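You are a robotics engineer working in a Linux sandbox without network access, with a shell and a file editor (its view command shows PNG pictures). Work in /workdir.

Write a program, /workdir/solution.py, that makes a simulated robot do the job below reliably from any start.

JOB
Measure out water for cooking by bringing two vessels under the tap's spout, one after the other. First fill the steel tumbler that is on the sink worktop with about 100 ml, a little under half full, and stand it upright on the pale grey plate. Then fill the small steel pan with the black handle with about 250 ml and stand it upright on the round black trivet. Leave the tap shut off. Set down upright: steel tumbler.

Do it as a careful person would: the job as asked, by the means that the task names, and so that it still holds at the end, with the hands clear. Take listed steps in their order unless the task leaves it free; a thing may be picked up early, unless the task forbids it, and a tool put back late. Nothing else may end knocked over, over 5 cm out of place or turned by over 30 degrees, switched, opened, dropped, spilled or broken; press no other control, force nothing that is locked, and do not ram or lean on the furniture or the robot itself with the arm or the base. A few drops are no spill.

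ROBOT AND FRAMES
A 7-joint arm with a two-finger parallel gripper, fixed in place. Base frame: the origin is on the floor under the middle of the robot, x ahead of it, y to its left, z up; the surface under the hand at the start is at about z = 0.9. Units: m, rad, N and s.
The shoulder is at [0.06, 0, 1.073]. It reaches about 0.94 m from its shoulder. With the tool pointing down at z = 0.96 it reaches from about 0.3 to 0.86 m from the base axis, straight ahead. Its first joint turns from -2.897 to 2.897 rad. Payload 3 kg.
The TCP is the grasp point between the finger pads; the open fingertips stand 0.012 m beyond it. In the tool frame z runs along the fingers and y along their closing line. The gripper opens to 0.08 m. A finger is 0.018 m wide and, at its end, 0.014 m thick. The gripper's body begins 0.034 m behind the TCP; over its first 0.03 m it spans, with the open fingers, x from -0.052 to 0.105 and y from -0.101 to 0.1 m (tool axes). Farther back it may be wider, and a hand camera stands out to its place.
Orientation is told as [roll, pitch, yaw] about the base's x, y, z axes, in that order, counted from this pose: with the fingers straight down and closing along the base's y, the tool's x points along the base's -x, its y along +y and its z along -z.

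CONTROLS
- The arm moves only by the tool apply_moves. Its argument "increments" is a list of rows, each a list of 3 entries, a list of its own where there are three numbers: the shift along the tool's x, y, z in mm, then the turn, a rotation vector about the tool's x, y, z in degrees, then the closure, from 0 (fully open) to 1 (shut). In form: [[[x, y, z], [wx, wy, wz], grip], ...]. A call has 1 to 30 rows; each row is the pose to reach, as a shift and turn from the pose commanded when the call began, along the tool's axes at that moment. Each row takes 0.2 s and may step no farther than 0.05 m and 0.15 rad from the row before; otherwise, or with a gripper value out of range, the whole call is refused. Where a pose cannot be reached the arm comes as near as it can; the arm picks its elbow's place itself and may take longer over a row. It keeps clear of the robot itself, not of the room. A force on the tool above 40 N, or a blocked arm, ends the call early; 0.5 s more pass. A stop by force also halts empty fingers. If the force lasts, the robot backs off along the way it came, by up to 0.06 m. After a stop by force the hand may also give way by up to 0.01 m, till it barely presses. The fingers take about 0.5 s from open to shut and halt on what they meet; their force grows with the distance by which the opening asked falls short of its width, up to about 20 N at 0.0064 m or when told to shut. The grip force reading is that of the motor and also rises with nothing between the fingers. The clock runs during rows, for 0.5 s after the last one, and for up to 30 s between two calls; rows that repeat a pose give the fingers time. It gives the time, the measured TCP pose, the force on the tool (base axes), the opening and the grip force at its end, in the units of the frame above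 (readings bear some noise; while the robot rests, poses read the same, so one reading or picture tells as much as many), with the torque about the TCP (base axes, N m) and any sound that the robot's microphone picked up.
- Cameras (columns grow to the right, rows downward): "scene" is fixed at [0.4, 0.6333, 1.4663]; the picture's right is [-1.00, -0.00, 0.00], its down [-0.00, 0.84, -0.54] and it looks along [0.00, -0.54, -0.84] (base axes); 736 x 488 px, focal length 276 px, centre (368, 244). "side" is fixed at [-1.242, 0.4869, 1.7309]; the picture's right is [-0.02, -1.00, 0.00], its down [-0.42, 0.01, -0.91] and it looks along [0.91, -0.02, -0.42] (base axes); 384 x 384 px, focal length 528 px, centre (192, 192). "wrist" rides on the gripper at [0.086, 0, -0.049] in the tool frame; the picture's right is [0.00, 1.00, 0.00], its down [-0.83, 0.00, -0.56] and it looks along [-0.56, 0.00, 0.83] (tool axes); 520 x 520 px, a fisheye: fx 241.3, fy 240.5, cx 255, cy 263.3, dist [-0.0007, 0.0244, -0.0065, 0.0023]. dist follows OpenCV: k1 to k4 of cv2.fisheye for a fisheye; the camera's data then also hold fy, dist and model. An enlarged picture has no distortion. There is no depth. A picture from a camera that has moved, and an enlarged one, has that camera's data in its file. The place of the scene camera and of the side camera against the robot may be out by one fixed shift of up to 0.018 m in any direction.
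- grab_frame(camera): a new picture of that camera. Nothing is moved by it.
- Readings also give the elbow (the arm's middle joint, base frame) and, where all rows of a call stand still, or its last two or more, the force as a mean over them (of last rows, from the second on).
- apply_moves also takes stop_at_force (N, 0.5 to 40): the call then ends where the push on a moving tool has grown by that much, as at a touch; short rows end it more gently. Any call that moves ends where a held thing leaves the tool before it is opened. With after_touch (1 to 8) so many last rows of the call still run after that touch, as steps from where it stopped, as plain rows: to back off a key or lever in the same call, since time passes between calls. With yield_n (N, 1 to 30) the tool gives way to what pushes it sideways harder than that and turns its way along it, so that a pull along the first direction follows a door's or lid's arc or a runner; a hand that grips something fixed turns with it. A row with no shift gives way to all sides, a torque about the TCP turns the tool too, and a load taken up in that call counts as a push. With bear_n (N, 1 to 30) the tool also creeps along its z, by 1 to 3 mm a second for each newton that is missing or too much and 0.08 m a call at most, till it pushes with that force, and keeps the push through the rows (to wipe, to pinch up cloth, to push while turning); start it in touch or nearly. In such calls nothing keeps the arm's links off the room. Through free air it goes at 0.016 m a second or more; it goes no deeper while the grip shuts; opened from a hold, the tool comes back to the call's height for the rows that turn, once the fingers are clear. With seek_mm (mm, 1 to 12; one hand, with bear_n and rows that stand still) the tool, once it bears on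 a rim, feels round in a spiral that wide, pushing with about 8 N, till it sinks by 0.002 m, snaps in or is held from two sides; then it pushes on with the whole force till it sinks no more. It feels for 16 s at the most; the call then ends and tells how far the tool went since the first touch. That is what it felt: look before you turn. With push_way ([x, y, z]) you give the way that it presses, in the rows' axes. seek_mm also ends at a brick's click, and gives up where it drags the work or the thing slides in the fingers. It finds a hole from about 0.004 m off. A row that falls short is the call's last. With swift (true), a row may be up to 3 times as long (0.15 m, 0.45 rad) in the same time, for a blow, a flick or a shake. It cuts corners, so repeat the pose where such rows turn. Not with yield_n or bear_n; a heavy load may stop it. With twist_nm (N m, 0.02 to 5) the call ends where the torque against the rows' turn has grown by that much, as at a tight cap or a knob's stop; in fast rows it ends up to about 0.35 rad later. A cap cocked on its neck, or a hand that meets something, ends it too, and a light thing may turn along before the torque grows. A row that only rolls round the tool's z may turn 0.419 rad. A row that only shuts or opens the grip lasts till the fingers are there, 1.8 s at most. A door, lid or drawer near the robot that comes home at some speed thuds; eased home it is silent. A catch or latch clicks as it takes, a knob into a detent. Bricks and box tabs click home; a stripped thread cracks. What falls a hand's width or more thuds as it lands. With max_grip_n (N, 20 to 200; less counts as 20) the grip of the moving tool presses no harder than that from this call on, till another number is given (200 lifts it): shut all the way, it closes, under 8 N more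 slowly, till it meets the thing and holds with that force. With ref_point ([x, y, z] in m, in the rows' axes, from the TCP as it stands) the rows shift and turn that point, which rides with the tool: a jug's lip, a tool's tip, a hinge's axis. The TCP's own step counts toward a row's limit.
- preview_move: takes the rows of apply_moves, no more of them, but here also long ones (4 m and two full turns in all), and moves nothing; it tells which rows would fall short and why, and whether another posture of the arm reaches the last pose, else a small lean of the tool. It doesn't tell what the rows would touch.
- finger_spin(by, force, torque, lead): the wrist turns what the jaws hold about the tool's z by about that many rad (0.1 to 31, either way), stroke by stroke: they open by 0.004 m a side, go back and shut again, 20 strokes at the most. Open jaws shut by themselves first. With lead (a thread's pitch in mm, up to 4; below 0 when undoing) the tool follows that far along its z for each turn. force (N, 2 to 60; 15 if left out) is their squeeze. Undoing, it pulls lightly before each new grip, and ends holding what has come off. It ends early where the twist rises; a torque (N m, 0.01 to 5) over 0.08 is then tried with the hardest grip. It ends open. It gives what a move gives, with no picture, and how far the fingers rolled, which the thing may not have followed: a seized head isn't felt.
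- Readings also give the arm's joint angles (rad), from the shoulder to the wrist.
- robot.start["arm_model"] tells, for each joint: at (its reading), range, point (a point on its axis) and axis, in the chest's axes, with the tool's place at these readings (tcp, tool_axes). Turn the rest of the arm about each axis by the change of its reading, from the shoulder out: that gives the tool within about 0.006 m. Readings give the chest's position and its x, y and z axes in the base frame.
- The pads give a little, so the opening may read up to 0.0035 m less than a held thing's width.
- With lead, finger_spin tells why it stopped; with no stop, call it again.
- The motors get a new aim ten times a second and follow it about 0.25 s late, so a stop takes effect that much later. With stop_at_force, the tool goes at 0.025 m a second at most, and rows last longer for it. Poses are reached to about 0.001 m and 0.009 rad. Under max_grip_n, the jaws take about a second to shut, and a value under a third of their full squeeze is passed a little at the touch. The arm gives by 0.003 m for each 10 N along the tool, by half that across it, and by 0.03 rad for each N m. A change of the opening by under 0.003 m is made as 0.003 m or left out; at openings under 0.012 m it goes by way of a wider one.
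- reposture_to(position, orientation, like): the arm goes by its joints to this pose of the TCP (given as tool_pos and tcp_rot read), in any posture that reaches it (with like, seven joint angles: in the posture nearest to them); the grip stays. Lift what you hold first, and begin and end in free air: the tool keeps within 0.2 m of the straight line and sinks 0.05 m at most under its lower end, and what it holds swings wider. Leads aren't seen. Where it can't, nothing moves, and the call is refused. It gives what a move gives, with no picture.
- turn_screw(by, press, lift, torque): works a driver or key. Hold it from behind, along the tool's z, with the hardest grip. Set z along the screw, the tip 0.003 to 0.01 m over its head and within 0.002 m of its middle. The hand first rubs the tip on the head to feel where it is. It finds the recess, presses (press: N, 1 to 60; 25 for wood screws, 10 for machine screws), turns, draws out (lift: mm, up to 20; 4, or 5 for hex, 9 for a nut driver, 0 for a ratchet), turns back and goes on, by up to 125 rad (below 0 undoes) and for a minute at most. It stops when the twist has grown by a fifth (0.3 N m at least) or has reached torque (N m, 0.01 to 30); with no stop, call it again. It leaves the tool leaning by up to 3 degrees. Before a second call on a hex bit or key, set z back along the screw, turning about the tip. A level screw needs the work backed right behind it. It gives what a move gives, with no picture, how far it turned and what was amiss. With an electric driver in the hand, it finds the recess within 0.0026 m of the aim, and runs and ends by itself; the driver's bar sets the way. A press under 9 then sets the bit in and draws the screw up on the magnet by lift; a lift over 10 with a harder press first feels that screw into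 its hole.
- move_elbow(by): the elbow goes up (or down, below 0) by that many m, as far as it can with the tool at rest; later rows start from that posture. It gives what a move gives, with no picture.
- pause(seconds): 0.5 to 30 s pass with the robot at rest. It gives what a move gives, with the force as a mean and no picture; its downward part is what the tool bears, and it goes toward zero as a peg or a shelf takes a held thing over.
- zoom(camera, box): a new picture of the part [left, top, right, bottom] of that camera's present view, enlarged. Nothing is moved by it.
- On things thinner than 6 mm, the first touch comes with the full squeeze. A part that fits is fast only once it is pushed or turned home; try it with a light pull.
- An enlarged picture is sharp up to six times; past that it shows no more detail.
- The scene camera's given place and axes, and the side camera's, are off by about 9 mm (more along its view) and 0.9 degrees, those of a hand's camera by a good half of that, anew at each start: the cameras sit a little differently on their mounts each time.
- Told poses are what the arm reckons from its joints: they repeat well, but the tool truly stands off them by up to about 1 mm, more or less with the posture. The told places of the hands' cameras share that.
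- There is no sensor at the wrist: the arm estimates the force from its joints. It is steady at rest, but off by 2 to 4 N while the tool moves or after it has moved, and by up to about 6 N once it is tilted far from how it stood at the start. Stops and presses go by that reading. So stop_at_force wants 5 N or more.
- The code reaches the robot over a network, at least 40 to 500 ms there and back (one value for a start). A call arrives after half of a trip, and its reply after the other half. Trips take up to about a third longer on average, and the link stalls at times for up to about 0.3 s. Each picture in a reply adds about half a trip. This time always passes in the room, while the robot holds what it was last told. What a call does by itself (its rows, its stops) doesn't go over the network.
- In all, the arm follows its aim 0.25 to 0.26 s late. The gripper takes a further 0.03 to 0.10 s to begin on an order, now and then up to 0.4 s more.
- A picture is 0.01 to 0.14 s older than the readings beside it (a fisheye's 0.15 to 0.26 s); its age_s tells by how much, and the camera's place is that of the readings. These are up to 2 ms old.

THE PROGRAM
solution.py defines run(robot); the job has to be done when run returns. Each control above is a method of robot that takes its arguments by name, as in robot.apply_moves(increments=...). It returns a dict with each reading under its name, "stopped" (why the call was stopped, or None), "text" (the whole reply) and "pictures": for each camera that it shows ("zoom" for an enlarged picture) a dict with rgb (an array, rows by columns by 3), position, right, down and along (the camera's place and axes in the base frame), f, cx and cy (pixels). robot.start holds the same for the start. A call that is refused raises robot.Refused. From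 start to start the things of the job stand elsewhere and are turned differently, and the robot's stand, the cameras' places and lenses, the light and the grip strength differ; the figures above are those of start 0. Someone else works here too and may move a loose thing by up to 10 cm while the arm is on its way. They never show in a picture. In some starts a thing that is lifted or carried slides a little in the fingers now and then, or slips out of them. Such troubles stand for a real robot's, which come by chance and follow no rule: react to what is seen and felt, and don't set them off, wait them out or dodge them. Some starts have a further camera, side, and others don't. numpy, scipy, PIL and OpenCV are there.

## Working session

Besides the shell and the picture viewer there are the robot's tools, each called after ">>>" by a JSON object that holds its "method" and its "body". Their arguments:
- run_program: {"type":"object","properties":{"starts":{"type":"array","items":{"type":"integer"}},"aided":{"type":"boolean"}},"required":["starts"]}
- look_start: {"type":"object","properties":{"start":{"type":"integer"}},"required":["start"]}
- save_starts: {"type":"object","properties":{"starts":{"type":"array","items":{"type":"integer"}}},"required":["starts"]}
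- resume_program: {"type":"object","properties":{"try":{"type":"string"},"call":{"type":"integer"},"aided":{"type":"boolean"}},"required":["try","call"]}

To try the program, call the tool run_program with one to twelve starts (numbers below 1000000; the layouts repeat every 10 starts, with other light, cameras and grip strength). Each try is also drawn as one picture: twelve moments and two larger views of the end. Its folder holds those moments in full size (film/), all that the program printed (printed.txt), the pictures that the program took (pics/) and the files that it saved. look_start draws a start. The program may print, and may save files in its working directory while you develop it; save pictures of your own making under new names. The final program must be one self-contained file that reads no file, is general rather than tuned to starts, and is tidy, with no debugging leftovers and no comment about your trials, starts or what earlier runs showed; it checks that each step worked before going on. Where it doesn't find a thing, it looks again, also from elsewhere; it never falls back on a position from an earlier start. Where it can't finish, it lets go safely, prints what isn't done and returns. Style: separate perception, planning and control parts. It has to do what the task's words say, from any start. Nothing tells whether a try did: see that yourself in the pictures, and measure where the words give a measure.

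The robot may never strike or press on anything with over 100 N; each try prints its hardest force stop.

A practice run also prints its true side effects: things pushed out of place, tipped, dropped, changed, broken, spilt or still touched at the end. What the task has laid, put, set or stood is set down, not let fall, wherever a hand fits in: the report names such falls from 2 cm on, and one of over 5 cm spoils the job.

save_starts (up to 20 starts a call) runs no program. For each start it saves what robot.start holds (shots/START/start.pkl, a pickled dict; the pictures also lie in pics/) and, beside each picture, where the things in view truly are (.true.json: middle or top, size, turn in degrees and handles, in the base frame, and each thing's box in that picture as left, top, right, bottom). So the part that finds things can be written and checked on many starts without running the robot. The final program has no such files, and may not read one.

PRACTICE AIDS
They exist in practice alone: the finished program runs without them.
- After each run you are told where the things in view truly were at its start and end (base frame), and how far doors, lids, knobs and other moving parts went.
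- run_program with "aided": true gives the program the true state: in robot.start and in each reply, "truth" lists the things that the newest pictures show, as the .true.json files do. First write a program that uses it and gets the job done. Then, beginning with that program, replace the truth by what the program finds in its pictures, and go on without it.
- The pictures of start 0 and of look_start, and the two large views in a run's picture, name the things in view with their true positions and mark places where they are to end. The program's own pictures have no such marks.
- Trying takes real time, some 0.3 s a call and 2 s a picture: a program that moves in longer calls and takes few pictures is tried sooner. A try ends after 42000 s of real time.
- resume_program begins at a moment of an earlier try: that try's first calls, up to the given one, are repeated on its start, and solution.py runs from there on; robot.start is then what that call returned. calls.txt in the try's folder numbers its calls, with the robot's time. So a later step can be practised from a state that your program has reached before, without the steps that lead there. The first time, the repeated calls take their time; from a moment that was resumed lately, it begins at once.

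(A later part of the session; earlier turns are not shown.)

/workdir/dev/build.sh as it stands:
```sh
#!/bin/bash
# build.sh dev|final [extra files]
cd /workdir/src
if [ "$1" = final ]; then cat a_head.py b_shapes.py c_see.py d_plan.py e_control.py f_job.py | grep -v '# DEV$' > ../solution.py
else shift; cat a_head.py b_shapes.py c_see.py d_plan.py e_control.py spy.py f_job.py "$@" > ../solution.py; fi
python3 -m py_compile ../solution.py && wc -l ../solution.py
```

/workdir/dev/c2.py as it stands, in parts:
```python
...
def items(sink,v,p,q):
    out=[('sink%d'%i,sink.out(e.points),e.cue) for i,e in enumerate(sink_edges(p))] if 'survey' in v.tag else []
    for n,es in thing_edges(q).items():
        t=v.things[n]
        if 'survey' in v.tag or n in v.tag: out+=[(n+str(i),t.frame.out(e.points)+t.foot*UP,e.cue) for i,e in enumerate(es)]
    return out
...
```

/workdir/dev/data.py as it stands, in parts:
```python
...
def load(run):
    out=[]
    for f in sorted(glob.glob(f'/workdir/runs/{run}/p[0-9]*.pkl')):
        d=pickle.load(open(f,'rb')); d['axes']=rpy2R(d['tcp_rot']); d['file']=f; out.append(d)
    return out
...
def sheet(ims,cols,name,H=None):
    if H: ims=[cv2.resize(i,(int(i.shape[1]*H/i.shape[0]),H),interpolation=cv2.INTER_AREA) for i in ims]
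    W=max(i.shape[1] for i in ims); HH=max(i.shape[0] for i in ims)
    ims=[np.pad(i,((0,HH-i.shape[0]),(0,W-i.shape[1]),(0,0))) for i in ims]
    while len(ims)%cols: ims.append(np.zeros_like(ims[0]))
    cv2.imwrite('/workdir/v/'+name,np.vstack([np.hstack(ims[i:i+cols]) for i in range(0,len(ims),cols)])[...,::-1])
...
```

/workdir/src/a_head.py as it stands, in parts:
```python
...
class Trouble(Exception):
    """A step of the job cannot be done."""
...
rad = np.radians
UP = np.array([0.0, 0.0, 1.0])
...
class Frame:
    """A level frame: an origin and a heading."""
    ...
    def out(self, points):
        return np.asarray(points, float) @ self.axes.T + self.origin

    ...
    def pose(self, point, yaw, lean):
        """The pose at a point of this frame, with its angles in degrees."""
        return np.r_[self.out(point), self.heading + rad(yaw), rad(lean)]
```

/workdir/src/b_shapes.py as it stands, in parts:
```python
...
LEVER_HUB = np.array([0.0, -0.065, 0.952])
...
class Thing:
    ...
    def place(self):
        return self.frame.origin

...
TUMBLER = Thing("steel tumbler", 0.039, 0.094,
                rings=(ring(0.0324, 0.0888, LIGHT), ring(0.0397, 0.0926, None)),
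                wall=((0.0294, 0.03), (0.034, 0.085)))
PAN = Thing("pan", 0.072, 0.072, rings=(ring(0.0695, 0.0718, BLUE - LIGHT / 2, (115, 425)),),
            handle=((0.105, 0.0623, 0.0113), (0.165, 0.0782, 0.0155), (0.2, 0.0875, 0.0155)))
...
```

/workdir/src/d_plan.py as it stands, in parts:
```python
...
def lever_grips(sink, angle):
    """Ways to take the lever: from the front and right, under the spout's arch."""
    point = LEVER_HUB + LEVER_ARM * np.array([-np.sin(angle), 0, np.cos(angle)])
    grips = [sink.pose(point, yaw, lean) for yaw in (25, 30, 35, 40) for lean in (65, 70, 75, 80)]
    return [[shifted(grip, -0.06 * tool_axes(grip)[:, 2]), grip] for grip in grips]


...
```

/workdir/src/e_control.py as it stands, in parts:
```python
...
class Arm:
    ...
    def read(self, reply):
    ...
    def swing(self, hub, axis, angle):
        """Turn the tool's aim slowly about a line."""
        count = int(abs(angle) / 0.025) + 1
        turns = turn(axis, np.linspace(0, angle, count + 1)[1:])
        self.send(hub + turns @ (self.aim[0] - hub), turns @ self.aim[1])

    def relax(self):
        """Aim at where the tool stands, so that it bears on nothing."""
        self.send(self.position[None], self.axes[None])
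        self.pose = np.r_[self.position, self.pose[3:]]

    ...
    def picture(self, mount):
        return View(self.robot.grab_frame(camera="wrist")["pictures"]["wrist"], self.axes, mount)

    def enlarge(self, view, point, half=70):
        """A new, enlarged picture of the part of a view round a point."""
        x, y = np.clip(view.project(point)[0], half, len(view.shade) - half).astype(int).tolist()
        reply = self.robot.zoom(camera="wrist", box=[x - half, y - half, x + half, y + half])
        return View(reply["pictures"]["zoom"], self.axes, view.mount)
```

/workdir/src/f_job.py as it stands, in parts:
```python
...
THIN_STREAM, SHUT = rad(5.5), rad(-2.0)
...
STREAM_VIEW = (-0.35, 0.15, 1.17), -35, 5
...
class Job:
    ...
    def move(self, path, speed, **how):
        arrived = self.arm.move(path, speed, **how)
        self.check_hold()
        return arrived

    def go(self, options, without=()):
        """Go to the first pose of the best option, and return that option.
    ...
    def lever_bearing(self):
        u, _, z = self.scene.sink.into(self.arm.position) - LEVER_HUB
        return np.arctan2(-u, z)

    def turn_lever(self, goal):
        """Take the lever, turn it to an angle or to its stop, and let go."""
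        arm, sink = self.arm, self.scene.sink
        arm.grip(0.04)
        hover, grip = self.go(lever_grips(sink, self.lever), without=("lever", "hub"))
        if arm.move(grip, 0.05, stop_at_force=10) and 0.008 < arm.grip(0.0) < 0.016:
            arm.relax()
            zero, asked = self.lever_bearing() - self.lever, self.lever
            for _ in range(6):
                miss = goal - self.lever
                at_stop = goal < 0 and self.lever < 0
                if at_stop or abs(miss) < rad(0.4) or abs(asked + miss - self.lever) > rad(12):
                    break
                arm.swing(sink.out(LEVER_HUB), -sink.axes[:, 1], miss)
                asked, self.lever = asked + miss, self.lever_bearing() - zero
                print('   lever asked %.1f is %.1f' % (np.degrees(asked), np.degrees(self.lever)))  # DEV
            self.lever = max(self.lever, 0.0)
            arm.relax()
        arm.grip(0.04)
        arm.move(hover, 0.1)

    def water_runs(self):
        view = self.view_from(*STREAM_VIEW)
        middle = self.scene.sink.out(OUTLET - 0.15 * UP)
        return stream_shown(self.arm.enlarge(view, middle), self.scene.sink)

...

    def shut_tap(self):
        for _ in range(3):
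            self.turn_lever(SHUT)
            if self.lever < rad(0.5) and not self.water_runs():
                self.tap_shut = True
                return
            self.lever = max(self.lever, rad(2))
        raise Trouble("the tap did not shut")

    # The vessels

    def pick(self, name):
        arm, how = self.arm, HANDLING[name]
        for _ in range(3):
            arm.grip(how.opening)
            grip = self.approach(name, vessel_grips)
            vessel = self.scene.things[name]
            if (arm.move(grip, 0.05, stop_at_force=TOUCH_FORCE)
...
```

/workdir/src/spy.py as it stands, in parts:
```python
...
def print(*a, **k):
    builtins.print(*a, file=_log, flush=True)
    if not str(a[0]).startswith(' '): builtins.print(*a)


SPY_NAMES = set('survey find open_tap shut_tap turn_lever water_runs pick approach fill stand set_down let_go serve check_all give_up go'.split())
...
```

View /workdir/runs/018_start27/film.png

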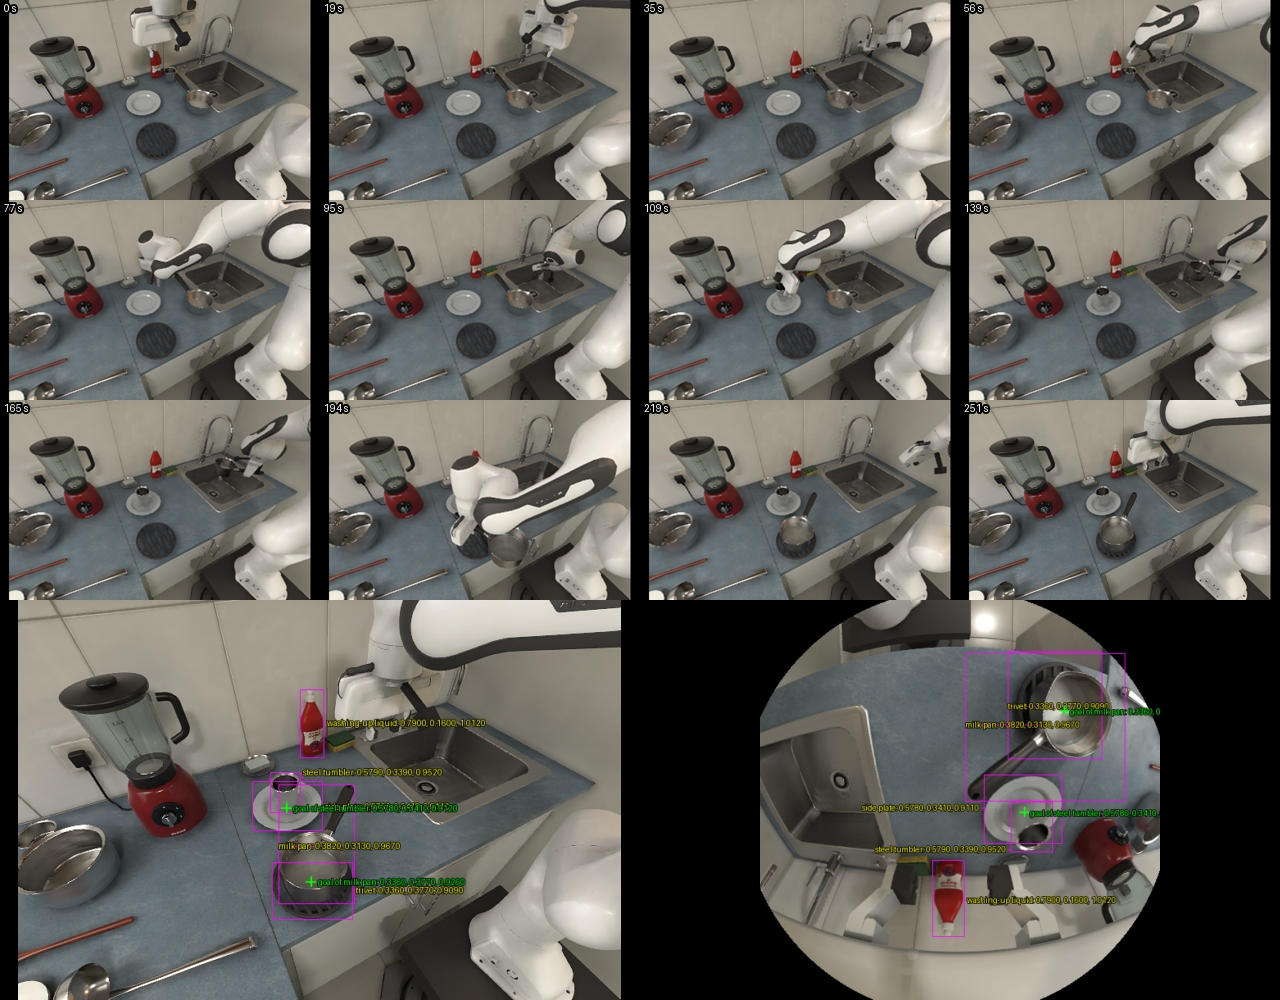

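```bash
cd /workdir; cat dev/data.py; ls runs/008_start0 | head -60; cut -c1-200 runs/018_start27/log.txt | sed -n '50,135p' | grep -v pause
```

```text
import pickle,glob,time,sys
from lib0 import rpy2R
for _f in ('a_head','b_shapes','c_see'): exec(open(f'/workdir/src/{_f}.py').read())
np.set_printoptions(precision=4,suppress=True,linewidth=200)
TAPS={1:(0.788,-0.189,0),3:(0.788,-0.239,0),7:(0.788,-0.239,0),9:(0.788,-0.239,0),0:(0.838,-0.238,45),2:(0.838,-0.238,45),5:(0.838,-0.238,45),4:(0.838,-0.188,45),8:(0.888,-0.188,45),6:(0.888,-0.238,45)}
def truesink(s):
    u,v,y=TAPS[s%10]; o=turn(UP,rad(y))@[u,v,0]; return Frame(o,rad(y))
TRUE_NAMES = {"steel tumbler": "steel tumbler", "pan": "milk pan", "plate": "side plate", "trivet": "trivet"}
def true_thing(truth, shape):
    t = truth[TRUE_NAMES[shape.name]]
    c = np.array(t["centre"]); heading = 0.0
    if shape.handle:
        heading = rad(t["yaw"]) + np.pi
        c = np.array(t["handles"][0]) + 0.16 * level(heading)
    return shape.at((c[0],c[1],t["foot_top_z"][0]),heading)
def load(run):
    out=[]
    for f in sorted(glob.glob(f'/workdir/runs/{run}/p[0-9]*.pkl')):
        d=pickle.load(open(f,'rb')); d['axes']=rpy2R(d['tcp_rot']); d['file']=f; out.append(d)
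    return out
def tagged(ds,tag,cam='wrist'): return [d for d in ds if d['tag'].startswith(tag) and cam in d['pictures']]
def sheet(ims,cols,name,H=None):
    if H: ims=[cv2.resize(i,(int(i.shape[1]*H/i.shape[0]),H),interpolation=cv2.INTER_AREA) for i in ims]
    W=max(i.shape[1] for i in ims); HH=max(i.shape[0] for i in ims)
    ims=[np.pad(i,((0,HH-i.shape[0]),(0,W-i.shape[1]),(0,0))) for i in ims]
    while len(ims)%cols: ims.append(np.zeros_like(ims[0]))
    cv2.imwrite('/workdir/v/'+name,np.vstack([np.hstack(ims[i:i+cols]) for i in range(0,len(ims),cols)])[...,::-1])
def mk(d,mount,cam='wrist'): return View(d['pictures'][cam],d['axes'],mount)
def overlay(v,things,others=(),sc=2):
    im=cv2.resize(v.lens['rgb'],None,fx=sc,fy=sc,interpolation=cv2.INTER_CUBIC)
    for t in things:
        for _,e,off,n,w,shown in traces(t.frame,t.outline,[v],0.001,[o for o in others if o.name!=t.name]):
            for a,k,s in zip(v.project(t.frame.out(e.points))[0],w,shown):
                if s: cv2.circle(im,tuple(((a+.5)*sc).astype(int).tolist()),1,(255,255,0) if k>0.4 else (255,0,255),-1)
    return im
calls.txt
film
film.png
p000.pkl
p002.pkl
p005.pkl
p008.pkl
p010.pkl
p013.pkl
p014.pkl
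p017.pkl
p019.pkl
p026.pkl
p028.pkl
p029.pkl
p030.pkl
p034.pkl
p036.pkl
p039.pkl
p041.pkl
p043.pkl
p052.pkl
p054.pkl
p055.pkl
p060.pkl
p062.pkl
p063.pkl
p066.pkl
p068.pkl
p071.pkl
p073.pkl
p075.pkl
p092.pkl
p095.pkl
p096.pkl
p101.pkl
p103.pkl
p104.pkl
p107.pkl
p109.pkl
pics
printed.txt
solution.py
   follow pan [0.4155 0.0832 0.9   ] 184.7 None
   follow steel tumbler [0.6941 0.1059 0.9   ] 0.3 0.91
  #27 apply t 58.5 (82s) p [0.6698, 0.0922, 1.0355] r [-0.002, -0.436, 0.501] F [-0.4, 0.5, -0.3] T [-0.28, -0.42, 0.17] w 0.0801 0.0 q [-0.01, 0.09, 0.16, 2.19, 0.3, 0.47, -0.6] {'stop_at_force': 7} 
      TRUE steel tumbler [0.658, 0.196, 0.947] tilt 0 yaw 176.0 now None in tool [0.002 0.097 0.097]
  #28 grab_frame (83s) {'camera': 'wrist'} serve/pick/approach
   follow steel tumbler [0.6953 0.1046 0.9   ] -0.1 0.18
   searched steel tumbler [0.6623 0.1924 0.9   ] 0.1 0.71
   approach broke steel tumbler 2 True True
  #29 apply t 60.5 (85s) p [0.6704, 0.0922, 1.085] r [-0.002, -0.436, 0.501] F [-0.6, 1.2, -0.7] T [-0.26, -0.28, 0.01] w 0.0801 0.1 q [-0.02, 0.03, 0.15, 2.14, 0.27, 0.59, -0.56]   serve/pick/approac
   plan cost 20.9 clear 0.041 at [32, 1, 17] swivel 0.26 end 0.21 [0.661 0.195 0.975] [-54.  25.] [ 0.21  0.33  0.21  1.93 -0.65  0.9   1.76] top 1.169
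  #30 apply t 65.2 (92s) p [0.646, 0.2151, 1.0851] r [0.0, -0.436, -0.939] F [-2.4, 0.2, -1.2] T [-0.1, -0.43, 0.08] w 0.0801 0.0 q [0.23, 0.19, 0.24, 1.84, -0.54, 1.11, 1.65]   serve/pick/approach/go
  #31 grab_frame (93s) {'camera': 'wrist'} serve/pick/approach
   follow plate [0.5784 0.3421 0.9   ] -0.7 1.0
   follow trivet [0.3371 0.3762 0.9   ] 0.2 None
   follow steel tumbler [0.6595 0.1964 0.9   ] -0.4 0.91
  #32 apply t 68.2 (97s) p [0.6428, 0.2186, 1.0348] r [0.0, -0.435, -0.937] F [-1.9, -0.5, -1.8] T [-0.13, -0.33, 0.4] w 0.0801 0.1 q [0.24, 0.23, 0.23, 1.9, -0.58, 1.01, 1.72] {'stop_at_force': 7}  s
  #33 grab_frame (98s) {'camera': 'wrist'} serve/pick/approach
   follow plate [0.5784 0.3423 0.9   ] -0.0 1.0
   follow steel tumbler [0.6599 0.1955 0.9   ] -0.3 0.7
  #34 apply t 71.5 (103s) p [0.643, 0.2187, 0.9749] r [0.0, -0.435, -0.929] F [-3.2, -1.7, 0.0] T [-0.07, -0.52, 0.44] w 0.0801 0.0 q [0.25, 0.31, 0.21, 1.96, -0.64, 0.91, 1.79] {'stop_at_force': 7}  
  #35 grab_frame (103s) {'camera': 'wrist'} serve/pick/approach
   flank 0.0 4.8
   flank 2.0 5.5
  #36 apply t 73.5 (106s) p [0.6586, 0.1977, 0.9756] r [0.004, -0.44, -0.937] F [-0.7, -1.0, -0.9] T [-0.08, -0.2, 0.23] w 0.0801 0.1 q [0.23, 0.32, 0.19, 1.94, -0.65, 0.89, 1.76] {'stop_at_force': 7}
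  #37 apply t 75.0 (108s) p [0.6586, 0.1976, 0.9755] r [0.004, -0.44, -0.937] F [-0.8, -0.7, -1.2] T [-0.1, -0.22, 0.22] w 0.0655 34.3 q [0.23, 0.32, 0.19, 1.94, -0.65, 0.89, 1.76]   serve/pick
  #38 apply t 76.8 (111s) p [0.658, 0.1976, 1.0097] r [0.0, -0.434, -0.934] F [-1.8, -1.0, -1.8] T [-0.13, -0.24, 0.3] w 0.0655 34.8 q [0.22, 0.27, 0.2, 1.92, -0.6, 0.95, 1.7]   serve/pick
      TRUE steel tumbler [0.658, 0.197, 0.981] tilt 0 yaw 176.0 now None in tool [ 0.012 -0.     0.026]
   plan cost 89.9 clear 0.009 at [23, 1, 42] swivel 0.51 end -0.48 [ 0.588 -0.237  0.97 ] [-10.  50.] [ 0.12  0.16 -0.48  2.26  2.19  0.23 -2.27] top 1.094
  #39 apply t 83.3 (124s) p [0.5297, -0.227, 0.9706] r [-0.011, -0.868, -0.162] F [-0.6, 0.0, -1.9] T [-0.08, -0.17, 0.3] w 0.0655 35.0 q [0.13, -0.01, -0.52, 2.43, 2.27, 0.21, -2.43]   serve/fill/go
      TRUE steel tumbler [0.541, -0.23, 0.945] tilt 25 yaw -137.0 now None in tool [ 0.012 -0.001  0.025]
  #40 apply t 84.9 (133s) p [0.588, -0.237, 0.971] r [0.007, -0.876, -0.18] F [0.2, 0.3, -2.3] T [-0.28, -0.38, 0.15] w 0.0655 35.5 q [0.13, 0.15, -0.49, 2.26, 2.19, 0.23, -2.26]   serve/fill
      TRUE steel tumbler [0.6, -0.24, 0.945] tilt 25 yaw -138.0 now None in tool [ 0.012 -0.001  0.026]
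  #51 apply t 97.8 (174s) p [0.5288, -0.2269, 0.9696] r [0.007, -0.876, -0.18] F [-0.7, 0.0, -4.9] T [-0.01, -0.31, 0.44] w 0.0655 35.0 q [0.13, -0.01, -0.52, 2.43, 2.29, 0.22, -2.44]   serve/fill
      TRUE steel tumbler [0.541, -0.23, 0.944] tilt 25 yaw -138.0 now None in tool [ 0.012 -0.001  0.026]
   flow 7.95 own 7.95 in stream 12.90
steel tumbler: 103 ml
   plan cost 71.3 clear -0.000 at [29, 0, 42] swivel 0.53 end 0.06 [0.578 0.339 0.98 ] [91. 25.] [ 0.46  0.24  0.06  2.06  0.58  0.7  -1.49] top 1.106
  #52 apply t 102.4 (197s) p [0.495, -0.0227, 1.0826] r [0.002, -0.62, 1.231] F [1.0, 2.8, -0.3] T [-0.45, 0.1, 0.14] w 0.0655 35.2 q [0.1, -0.39, -0.34, 2.5, 0.59, 1.01, -1.77]   serve/stand/approach
      TRUE steel tumbler [0.497, -0.018, 1.055] tilt 10 yaw -59.0 now None in tool [ 0.012 -0.     0.025]
  #53 apply t 106.0 (214s) p [0.5781, 0.3199, 1.0499] r [0.0, -0.436, 1.585] F [0.8, 0.6, -1.3] T [-0.29, -0.28, 0.35] w 0.0655 35.1 q [0.42, 0.12, 0.05, 2.04, 0.52, 0.85, -1.43]   serve/stand/approac
      TRUE steel tumbler [0.579, 0.32, 1.021] tilt 0 yaw -39.0 now None in tool [ 0.012 -0.001  0.026]
  #54 grab_frame (215s) {'camera': 'wrist'} serve/stand/approach
   follow plate [0.5786 0.3418 0.9   ] 0.6 0.98
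  #55 apply t 108.6 (226s) p [0.579, 0.3384, 1.0151] r [0.0, -0.436, 1.576] F [-1.7, -0.2, -0.5] T [-0.2, -0.2, 0.17] w 0.0655 35.4 q [0.44, 0.19, 0.07, 2.04, 0.54, 0.77, -1.44] {'stop_at_force': 7}  
      TRUE steel tumbler [0.58, 0.338, 0.987] tilt 0 yaw -40.0 now None in tool [ 0.012 -0.001  0.025]
  #56 grab_frame (227s) {'camera': 'wrist'} serve/stand/approach
   follow plate [0.578  0.3419 0.9   ] 1.4 0.81
  #57 apply t 111.8 (242s) p [0.5782, 0.3394, 0.9805] r [0.0, -0.436, 1.585] F [-0.5, 1.4, 1.7] T [-0.44, -0.09, 0.1] w 0.0655 34.2 q [0.43, 0.24, 0.09, 2.06, 0.57, 0.7, -1.49] {'stop_at_force': 7} st
      TRUE steel tumbler [0.579, 0.339, 0.952] tilt 0 yaw -39.0 now None in tool [ 0.012 -0.001  0.026]
  #58 apply t 112.8 (248s) p [0.5782, 0.3394, 0.9805] r [0.0, -0.436, 1.583] F [-0.6, 1.8, 1.2] T [-0.45, -0.12, 0.09] w 0.0801 0.1 q [0.43, 0.24, 0.09, 2.06, 0.57, 0.7, -1.49]   serve/stand/set_down/
  #59 apply t 115.6 (263s) p [0.5779, 0.3132, 1.0902] r [0.0, -0.436, 1.583] F [-0.1, 2.1, -2.2] T [-0.13, -0.05, 0.18] w 0.0801 0.1 q [0.39, 0.07, 0.06, 2.0, 0.49, 0.94, -1.4]   serve/stand/set_down/
  #60 grab_frame (265s) {'camera': 'wrist'} serve
   follow plate [0.578  0.3416 0.9   ] 1.4 0.82
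   follow trivet [0.3362 0.3765 0.9   ] 0.1 0.78
   follow pan [0.4155 0.0832 0.9   ] 184.7 None
   follow steel tumbler [0.5788 0.3394 0.905 ] 90.6 0.73
  #61 apply t 116.7 (271s) p [0.5779, 0.3133, 1.0901] r [0.0, -0.436, 1.574] F [-0.3, 1.7, -1.1] T [-0.15, -0.11, 0.2] w 0.0559 0.1 q [0.39, 0.07, 0.06, 2.0, 0.49, 0.93, -1.39]   serve/pick
   plan cost 11.2 clear 0.036 at [29, 0, 36] swivel 0.06 end 0.01 [0.55  0.094 0.949] [5. 0.] [ 0.18  0.03  0.01  2.38 -0.    0.73  0.11] top 1.147
  #62 apply t 121.5 (280s) p [0.5493, 0.0953, 1.0889] r [0.0, 0.0, 0.077] F [-0.9, 0.5, 1.5] T [-0.02, -0.31, 0.2] w 0.0559 0.1 q [0.17, -0.16, 0.02, 2.2, 0.0, 1.1, 0.11]   serve/pick/approach/go
  #63 grab_frame (281s) {'camera': 'wrist'} serve/pick/approach
   follow plate [0.5785 0.3417 0.9   ] 1.2 0.91
   follow trivet [0.3362 0.3765 0.9   ] 0.1 None
   follow pan [0.4152 0.0836 0.9   ] 184.7 0.91
  #64 apply t 126.1 (287s) p [0.5493, 0.0946, 0.9984] r [0.0, 0.0, 0.088] F [-1.2, 0.7, 1.7] T [-0.26, -0.2, 0.08] w 0.0559 0.1 q [0.17, -0.05, 0.02, 2.33, 0.0, 0.86, 0.1] {'stop_at_force': 7}  serve/
  #65 grab_frame (288s) {'camera': 'wrist'} serve/pick/approach
   follow pan [0.4151 0.0838 0.9   ] 184.7 0.82
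  #66 apply t 129.0 (292s) p [0.5507, 0.0949, 0.9498] r [0.0, 0.0, 0.078] F [-0.2, -0.6, -0.5] T [-0.18, -0.21, 0.36] w 0.0559 0.2 q [0.17, 0.03, 0.03, 2.37, -0.0, 0.74, 0.11] {'stop_at_force': 7}  se
  #67 apply t 130.2 (295s) p [0.5507, 0.0949, 0.9497] r [0.002, -0.002, 0.078] F [-1.2, 0.4, 1.0] T [-0.19, -0.37, 0.32] w 0.0056 34.9 q [0.16, 0.03, 0.03, 2.37, 0.0, 0.73, 0.11]   serve/pick
  #68 apply t 132.2 (298s) p [0.5494, 0.0949, 0.9834] r [0.003, 0.0, 0.079] F [-2.9, 0.7, -4.0] T [-0.3, -0.92, 0.12] w 0.0056 34.8 q [0.16, -0.03, 0.03, 2.35, 0.0, 0.82, 0.11]   serve/pick
      TRUE milk pan [0.489, 0.085, 0.981] tilt 1 yaw 5.0 now None in tool [ 0.061 -0.005  0.002]
   plan cost 23.4 clear 0.025 at [23, 1, 42] swivel 0.40 end -0.31 [ 0.465 -0.317  0.97 ] [-150.   -8.] [-0.39  0.02 -0.31  2.34  0.2   0.74  1.78] top 1.031
  #69 apply t 138.9 (311s) p [0.3927, -0.3606, 0.9711] r [-0.003, 0.138, -2.608] F [-2.4, -0.2, -4.3] T [-0.37, -0.03, 0.15] w 0.0056 34.5 q [-0.48, -0.04, -0.38, 2.4, 0.18, 0.76, 1.62]   serve/fill/g
      TRUE milk pan [0.442, -0.326, 0.977] tilt 7 yaw -148.0 now None in tool [ 0.06  -0.005  0.002]
  #70 apply t 140.4 (323s) p [0.4648, -0.3164, 0.9696] r [0.004, 0.138, -2.616] F [-1.0, -1.5, -1.3] T [-0.13, 0.15, 0.1] w 0.0056 34.9 q [-0.4, 0.02, -0.29, 2.35, 0.2, 0.74, 1.78]   serve/fill
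      TRUE milk pan [0.515, -0.282, 0.975] tilt 7 yaw -149.0 now None in tool [ 0.061 -0.005  0.003]
```

```bash
cd /workdir/src; python3 - <<'E'
s=open('f_job.py').read()
old=s[s.index("    def turn_lever(self, goal):"):s.index("    def water_runs(self):")]
new='''    def turn_lever(self, goal):
        """Take the lever, turn it to an angle or to its stop, and let go."""
        arm, sink = self.arm, self.scene.sink
        arm.grip(0.04)
        hover, grip = self.go(lever_grips(sink, self.lever), without=("lever", "hub"))
        if arm.move(grip, 0.05, stop_at_force=10) and 0.008 < arm.grip(0.0) < 0.016:
            arm.relax()
            zero, unloaded = self.lever_bearing() - self.lever, arm.force
            for _ in range(5):
                arm.swing(sink.out(LEVER_HUB), -sink.axes[:, 1], goal - self.lever)
                self.lever = self.lever_bearing() - zero
                push = abs((arm.force - unloaded) @ sink.axes[:, 0])
                print('   lever is %.1f push %.1f' % (np.degrees(self.lever), push))  # DEV
                if goal < 0 and (push > 28 or push > 7 and self.lever < rad(1)):
                    self.lever = 0.0
                    break
                if push > 28 or abs(goal - self.lever) < rad(0.4):
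                    break
            self.lever = max(self.lever, 0.0)
            arm.relax()
        arm.grip(0.04)
        arm.move(hover, 0.1)

'''
s=s.replace(old,new)
old=s[s.index("    def shut_tap(self):"):s.index("    # The vessels")]
new='''    def shut_tap(self):
        self.go([[self.scene.sink.pose(*STREAM_VIEW)]])
        for _ in range(3):
            self.turn_lever(SHUT)
            if not self.water_runs() and self.lever == 0:
                self.tap_shut = True
                return
            self.lever = max(self.lever, rad(2))
        raise Trouble("the tap did not shut")

'''
s=s.replace(old,new)
open('f_job.py','w').write(s)
E
cd /workdir/dev; cat > t8.py <<'E'
exec(open('data.py').read())
ims=[]
for run in ('008_start0','008_start1','016_start0'):
    ds=load(run)
    for d in ds:
        if 'level' in d['tag']:
            for c,p in d['pictures'].items():
                print(run,d['file'][-8:],d['tag'],c,p['rgb'].shape)
                if c=='zoom': ims.append(p['rgb'])
sheet(ims,3,'lev.png',H=500)
E
python3 t8.py
```

```text
008_start0 p062.pkl level_steel tumbler wrist (520, 520, 3)
008_start0 p063.pkl zlevel_steel tumbler zoom (520, 520, 3)
008_start0 p103.pkl level_pan wrist (520, 520, 3)
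008_start0 p104.pkl zlevel_pan zoom (520, 520, 3)
008_start1 p062.pkl level_steel tumbler wrist (520, 520, 3)
008_start1 p063.pkl zlevel_steel tumbler zoom (520, 520, 3)
008_start1 p106.pkl level_pan wrist (520, 520, 3)
008_start1 p107.pkl zlevel_pan zoom (520, 520, 3)
016_start0 p074.pkl level_pan wrist (520, 520, 3)
016_start0 p075.pkl zlevel_pan zoom (520, 520, 3)
016_start0 p077.pkl level_pan wrist (520, 520, 3)
016_start0 p078.pkl zlevel_pan zoom (520, 520, 3)
016_start0 p080.pkl level_pan wrist (520, 520, 3)
016_start0 p081.pkl zlevel_pan zoom (520, 520, 3)
```

View /workdir/v/lev.png

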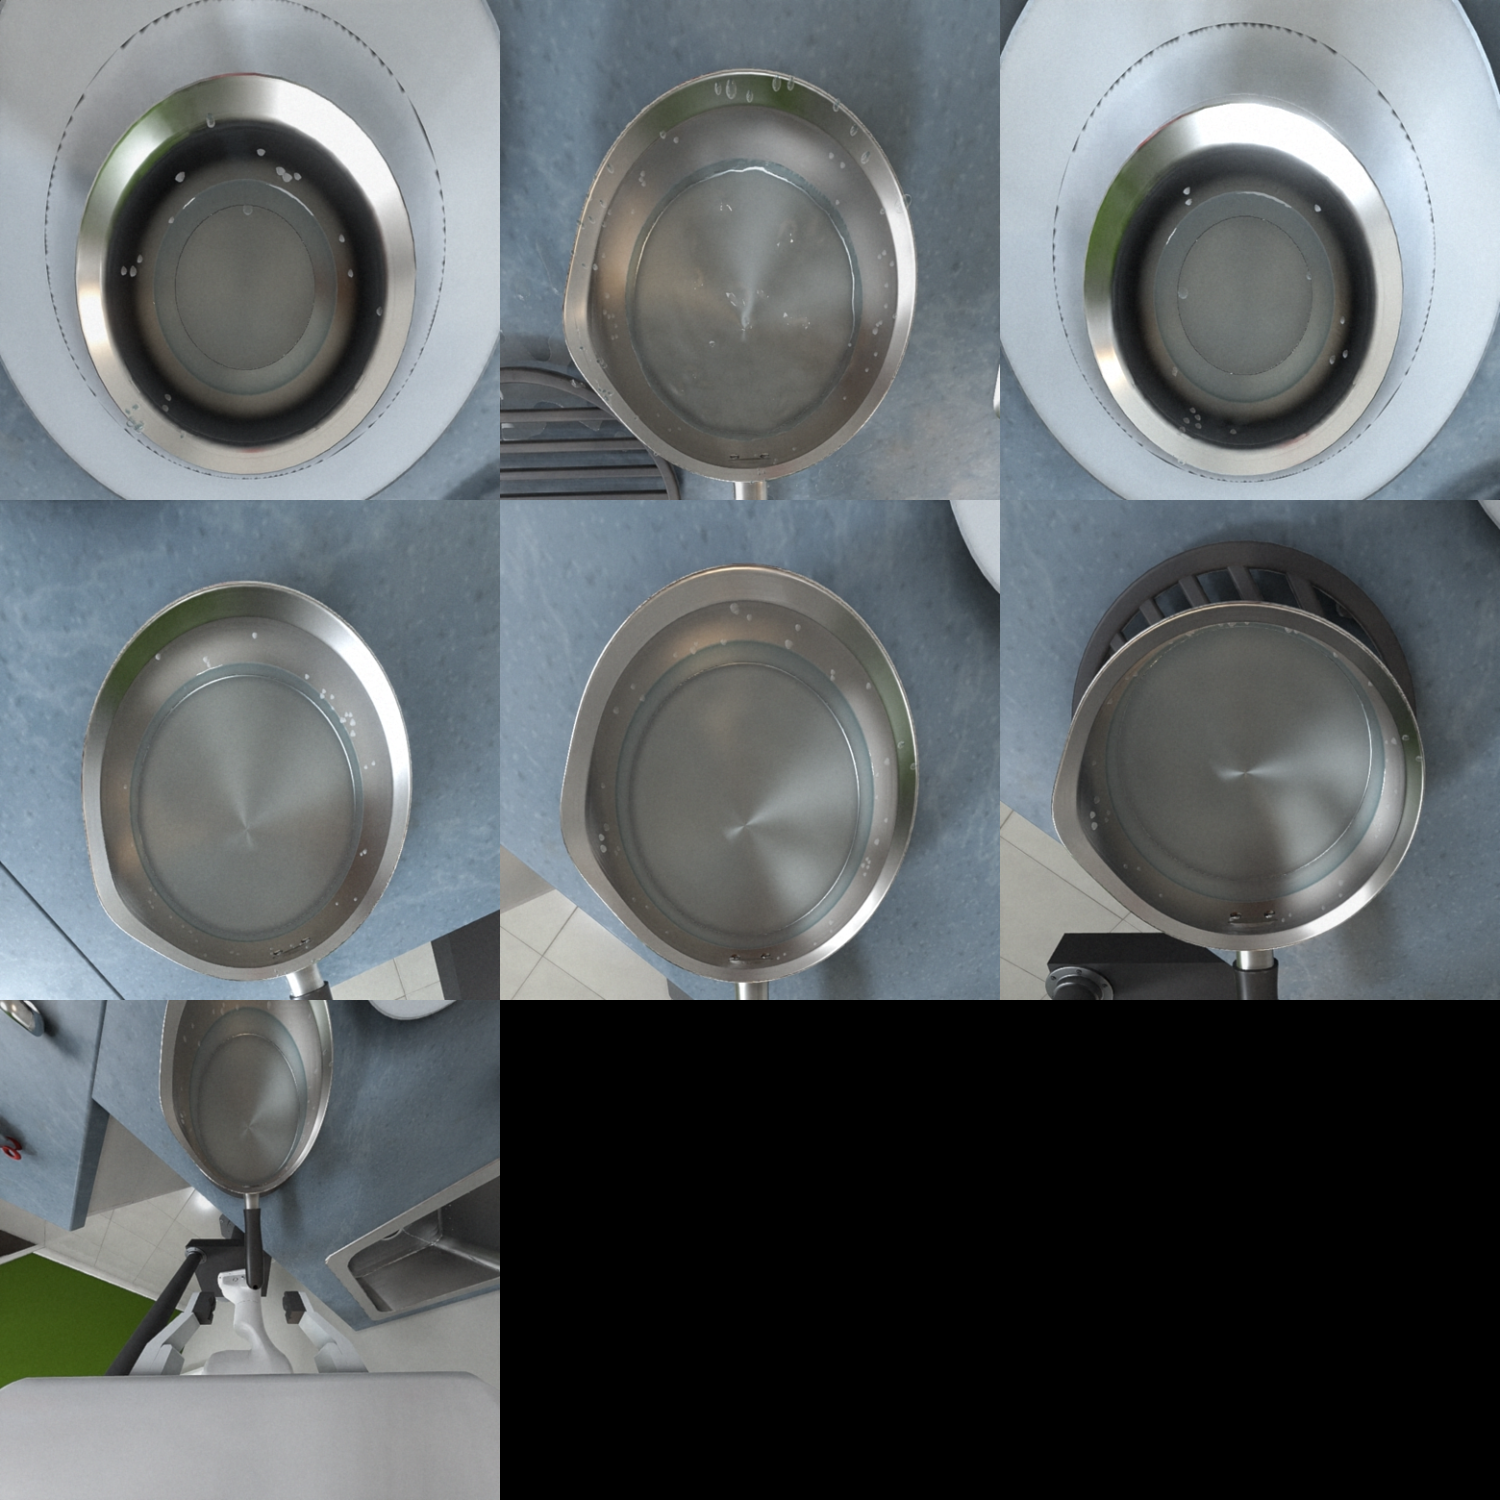

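```bash
cd /workdir/src; cat > x_level.py <<'E'


_do = Job.do
SPY_NAMES.add('level')


def level_pictures(self):
    def level(name, shift):
        v = self.scene.things[name]
        heading = np.arctan2(v.place[1], v.place[0])
        options = [[Frame(v.place, heading + rad(a)).pose((0.086 - shift, 0, v.height + 0.16), 0, 0)] for a in (-60, -30, 0, 30, 60)]
        self.go(options)
        view = self.arm.picture(self.scene.mount)
        self.arm.enlarge(view, v.place + v.height * 0.7 * UP, 55 if v.wall else 105)
    print('   MOUNT', self.scene.mount.tolist())
    for name in (TUMBLER.name, PAN.name):
        print('   PLACE', name, self.scene.things[name].place.tolist())
        for shift in (0, 0.075):
            level(name, shift)


def do(self):
    _do(self)
    try:
        level_pictures(self)
    except Trouble as t:
        print('level pictures failed', t)


Job.do = do
E
../dev/build.sh dev x_level.py
```

```text
1298 ../solution.py
```

>>> {"method": "run_program", "body": {"starts": [31,32,33,34,35,36,38,39], "aided": true}}

```text
start 31: the program ran to its end; ended at 257 s after 137 calls; force stops 0; side effects: none; picture: runs/019_start31/film.png
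truly, at the start (base frame, m): steel tumbler middle [0.646, 0.099, 0.947], turned -148.0 degrees; side plate middle [0.6, 0.33, 0.911], turned -90.0 degrees; milk pan middle [0.425, 0.143, 0.949], turned 180.0 degrees; trivet middle [0.375, 0.385, 0.909], turned -99.0 degrees
truly, at the end (base frame, m): steel tumbler middle [0.599, 0.329, 0.952], turned -139.0 degrees; side plate middle [0.6, 0.33, 0.911], turned -90.0 degrees; milk pan middle [0.328, 0.323, 0.967], turned -124.0 degrees; trivet middle [0.375, 0.385, 0.909], turned -99.0 degrees; mixer speed dial middle [0.597, 0.68, 0.985], turned to 0.0 degrees (shut 0.0, open 120.0); mixer jar middle [0.69, 0.655, 1.153], turned -90.0 degrees
truly, parts that move: tap spout turns from 0 (shut) to 60 (open) degrees: 0 at the start, 0 to 0 on the way, 0 at the end; tap lever turns from 0 (shut) to 40 (open) degrees: 0 at the start, 0 to 6.3 on the way, 0 at the end; mixer speed dial turns from 0 (shut) to 120 (open) degrees: 0 at the start, 0 to 0 on the way, 0 at the end
steel tumbler: 120 ml
pan: 253 ml
Done: both vessels are filled and stand in their places, and the tap is shut

start 32: the program ran to its end; ended at 266 s after 137 calls; force stops 0; side effects: none; picture: runs/019_start32/film.png
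truly, at the start (base frame, m): steel tumbler middle [0.451, 0.516, 0.947], turned -142.0 degrees; side plate middle [0.262, 0.658, 0.911], turned -45.0 degrees; milk pan middle [0.27, 0.402, 0.949], turned -135.0 degrees; trivet middle [0.009, 0.558, 0.909], turned 162.0 degrees
truly, at the end (base frame, m): steel tumbler middle [0.264, 0.656, 0.952], turned -102.0 degrees; side plate middle [0.262, 0.658, 0.911], turned -45.0 degrees; milk pan middle [0.091, 0.552, 0.967], turned -2.0 degrees; trivet middle [0.009, 0.558, 0.909], turned 162.0 degrees; mixer speed dial middle [0.012, 0.903, 0.985], turned to 0.0 degrees (shut 0.0, open 120.0); mixer jar middle [0.095, 0.951, 1.153], turned -45.0 degrees; ladle middle [-0.244, 0.718, 0.944], turned 127.0 degrees; mixer middle [0.078, 0.969, 0.975], turned -45.0 degrees
truly, parts that move: tap spout turns from 0 (shut) to 60 (open) degrees: 0 at the start, 0 to 0 on the way, 0 at the end; tap lever turns from 0 (shut) to 40 (open) degrees: 0 at the start, 0 to 5.5 on the way, -0 at the end; mixer speed dial turns from 0 (shut) to 120 (open) degrees: 0 at the start, 0 to 0 on the way, 0 at the end; crockery unit drawer slides from 0 (shut) to 475 (open) mm: 0 at the start, 0 to 0 on the way, 0 at the end
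steel tumbler: 102 ml
pan: 252 ml
Done: both vessels are filled and stand in their places, and the tap is shut

start 33: the program ran to its end; ended at 245 s after 146 calls; force stops 0; side effects: none; picture: runs/019_start33/film.png
truly, at the start (base frame, m): steel tumbler middle [0.653, 0.079, 0.947], turned -28.0 degrees; side plate middle [0.6, 0.28, 0.911], turned -90.0 degrees; milk pan middle [0.425, 0.093, 0.949], turned 180.0 degrees; trivet middle [0.386, 0.377, 0.909], turned -2.0 degrees
truly, at the end (base frame, m): steel tumbler middle [0.599, 0.281, 0.952], turned 12.0 degrees; side plate middle [0.6, 0.28, 0.911], turned -90.0 degrees; milk pan middle [0.309, 0.359, 0.967], turned -166.0 degrees; trivet middle [0.386, 0.377, 0.909], turned -3.0 degrees; mixer speed dial middle [0.597, 0.63, 0.985], turned to 0.0 degrees (shut 0.0, open 120.0); mixer jar middle [0.69, 0.605, 1.153], turned -90.0 degrees; mixer lid middle [0.69, 0.63, 1.262], turned -90.0 degrees; mixer middle [0.69, 0.63, 0.975], turned -90.0 degrees
truly, parts that move: tap spout turns from 0 (shut) to 60 (open) degrees: 0 at the start, 0 to 0 on the way, 0 at the end; tap lever turns from 0 (shut) to 40 (open) degrees: 0 at the start, 0 to 5.6 on the way, -0 at the end; mixer speed dial turns from 0 (shut) to 120 (open) degrees: 0 at the start, 0 to 0 on the way, 0 at the end
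steel tumbler: 101 ml
pan: 251 ml
Done: both vessels are filled and stand in their places, and the tap is shut

start 34: the program ran to its end; ended at 285 s after 145 calls; force stops 0; side effects: none; picture: runs/019_start34/film.png
truly, at the start (base frame, m): steel tumbler middle [0.341, 0.62, 0.947], turned 131.0 degrees; side plate middle [0.212, 0.733, 0.911], turned -46.0 degrees; milk pan middle [0.234, 0.437, 0.949], turned -135.0 degrees; trivet middle [0.017, 0.591, 0.909], turned -130.0 degrees
truly, at the end (base frame, m): steel tumbler middle [0.211, 0.731, 0.952], turned -145.0 degrees; side plate middle [0.212, 0.733, 0.911], turned -46.0 degrees; milk pan middle [0.095, 0.571, 0.967], turned -12.0 degrees; trivet middle [0.017, 0.591, 0.909], turned -130.0 degrees; washing-up liquid middle [0.445, 0.743, 1.012], turned -45.0 degrees
truly, parts that move: tap spout turns from 0 (shut) to 60 (open) degrees: 0 at the start, 0 to 0 on the way, 0 at the end; tap lever turns from 0 (shut) to 40 (open) degrees: 0 at the start, 0 to 5.4 on the way, 0 at the end; mixer speed dial turns from 0 (shut) to 120 (open) degrees: 0 at the start, 0 to 0 on the way, 0 at the end
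steel tumbler: 102 ml
pan: 252 ml
level pictures failed no clear way for the arm
Done: both vessels are filled and stand in their places, and the tap is shut

start 35: the program ran to its end; ended at 125 s after 63 calls; force stops 0; side effects: none; picture: runs/019_start35/film.png
truly, at the start (base frame, m): steel tumbler middle [0.433, 0.595, 0.947], turned 133.0 degrees; side plate middle [0.261, 0.658, 0.911], turned -45.0 degrees; milk pan middle [0.27, 0.402, 0.949], turned -135.0 degrees; trivet middle [0.003, 0.535, 0.909], turned 32.0 degrees; tap spout middle [0.706, 0.369, 1.172], turned to 0.0 degrees (shut 0.0, open 60.0)
truly, at the end (base frame, m): steel tumbler middle [0.433, 0.596, 0.947], turned 132.0 degrees; side plate middle [0.261, 0.658, 0.911], turned -45.0 degrees; milk pan middle [0.27, 0.402, 0.949], turned -135.0 degrees; trivet middle [0.003, 0.535, 0.909], turned 32.0 degrees; tap spout middle [0.706, 0.369, 1.172], turned to 0.0 degrees (shut 0.0, open 60.0); plug middle [0.638, 0.539, 0.916], turned -45.0 degrees
truly, parts that move: tap spout turns from 0 (shut) to 60 (open) degrees: 0 at the start, 0 to 0 on the way, 0 at the end; tap lever turns from 0 (shut) to 40 (open) degrees: 0 at the start, 0 to 5.7 on the way, 0 at the end
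Stopped: no water runs into the steel tumbler
Not done: 100 ml in the steel tumbler, stood on the plate
Not done: 250 ml in the pan, stood on the trivet

start 36: the program ran to its end; ended at 270 s after 132 calls; force stops 0; side effects: none; picture: runs/019_start36/film.png
truly, at the start (base frame, m): steel tumbler middle [0.481, 0.621, 0.947], turned 46.0 degrees; side plate middle [0.291, 0.719, 0.911], turned 145.0 degrees; milk pan middle [0.305, 0.437, 0.949], turned -135.0 degrees; trivet middle [0.069, 0.554, 0.909], turned -48.0 degrees; washing-up liquid middle [0.516, 0.742, 1.012], turned -45.0 degrees; tap spout middle [0.741, 0.404, 1.172], turned to 0.0 degrees (shut 0.0, open 60.0); sponge middle [0.59, 0.662, 0.918]
truly, at the end (base frame, m): steel tumbler middle [0.292, 0.717, 0.952], turned 90.0 degrees; side plate middle [0.291, 0.719, 0.911], turned 144.0 degrees; milk pan middle [-0.01, 0.553, 0.967], turned -177.0 degrees; trivet middle [0.069, 0.554, 0.909], turned -48.0 degrees; washing-up liquid middle [0.516, 0.742, 1.012], turned -45.0 degrees
truly, parts that move: tap spout turns from 0 (shut) to 60 (open) degrees: 0 at the start, 0 to 0 on the way, 0 at the end; tap lever turns from 0 (shut) to 40 (open) degrees: 0 at the start, 0 to 5.5 on the way, -0 at the end; mixer speed dial turns from 0 (shut) to 120 (open) degrees: 0 at the start, 0 to 0 on the way, 0 at the end; crockery unit drawer slides from 0 (shut) to 475 (open) mm: 0 at the start, 0 to 0 on the way, 0 at the end
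steel tumbler: 103 ml
pan: 268 ml
level pictures failed no clear way for the arm
Done: both vessels are filled and stand in their places, and the tap is shut

start 38: the program ran to its end; ended at 217 s after 122 calls; force stops 0; side effects: none; picture: runs/019_start38/film.png
truly, at the start (base frame, m): steel tumbler middle [0.45, 0.646, 0.947], turned 96.0 degrees; side plate middle [0.262, 0.728, 0.911], turned -45.0 degrees; milk pan middle [0.27, 0.473, 0.949], turned -135.0 degrees; trivet middle [0.021, 0.61, 0.909], turned -122.0 degrees; tap spout middle [0.706, 0.44, 1.172], turned to 0.0 degrees (shut 0.0, open 60.0)
truly, at the end (base frame, m): steel tumbler middle [0.262, 0.728, 0.952], turned 141.0 degrees; side plate middle [0.262, 0.728, 0.911], turned -45.0 degrees; milk pan middle [0.1, 0.604, 0.967], turned -2.0 degrees; trivet middle [0.021, 0.61, 0.909], turned -122.0 degrees; washing-up liquid middle [0.481, 0.778, 1.012], turned -45.0 degrees
truly, parts that move: tap spout turns from 0 (shut) to 60 (open) degrees: 0 at the start, 0 to 0 on the way, 0 at the end; tap lever turns from 0 (shut) to 40 (open) degrees: 0 at the start, 0 to 6.2 on the way, -0 at the end; mixer speed dial turns from 0 (shut) to 120 (open) degrees: 0 at the start, 0 to 0 on the way, 0 at the end; crockery unit drawer slides from 0 (shut) to 475 (open) mm: 0 at the start, 0 to 0 on the way, 0 at the end
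steel tumbler: 107 ml
pan: 253 ml
level pictures failed no clear way for the arm
Done: both vessels are filled and stand in their places, and the tap is shut

start 39: the program ran to its end; ended at 244 s after 133 calls; force stops 0; side effects: none; picture: runs/019_start39/film.png
truly, at the start (base frame, m): steel tumbler middle [0.67, 0.102, 0.947], turned -151.0 degrees; side plate middle [0.604, 0.333, 0.911], turned -91.0 degrees; milk pan middle [0.425, 0.093, 0.949], turned 180.0 degrees; trivet middle [0.376, 0.336, 0.909], turned 78.0 degrees; tap spout middle [0.71, -0.239, 1.172], turned to 0.0 degrees (shut 0.0, open 60.0)
truly, at the end (base frame, m): steel tumbler middle [0.605, 0.331, 0.952], turned -110.0 degrees; side plate middle [0.604, 0.333, 0.911], turned -91.0 degrees; milk pan middle [0.51, 0.014, 0.949], turned -80.0 degrees; trivet middle [0.376, 0.336, 0.909], turned 78.0 degrees; tap spout middle [0.71, -0.239, 1.172], turned to 0.0 degrees (shut 0.0, open 60.0); plug middle [0.782, -0.07, 0.916], turned -90.0 degrees
truly, parts that move: tap spout turns from 0 (shut) to 60 (open) degrees: 0 at the start, 0 to 0 on the way, 0 at the end; tap lever turns from 0 (shut) to 40 (open) degrees: 0 at the start, 0 to 5.3 on the way, -0 at the end; mixer speed dial turns from 0 (shut) to 120 (open) degrees: 0 at the start, 0 to 0 on the way, 0 at the end; mixer drive turns from 0 (shut) to 180 (open) degrees: 0 at the start, 0 to 0 on the way, 0 at the end; crockery unit drawer slides from 0 (shut) to 475 (open) mm: 0 at the start, 0 to 0 on the way, 0 at the end
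steel tumbler: 102 ml
pan: 253 ml
Stopped: no clear way for the arm
Not done: 250 ml in the pan, stood on the trivet
```

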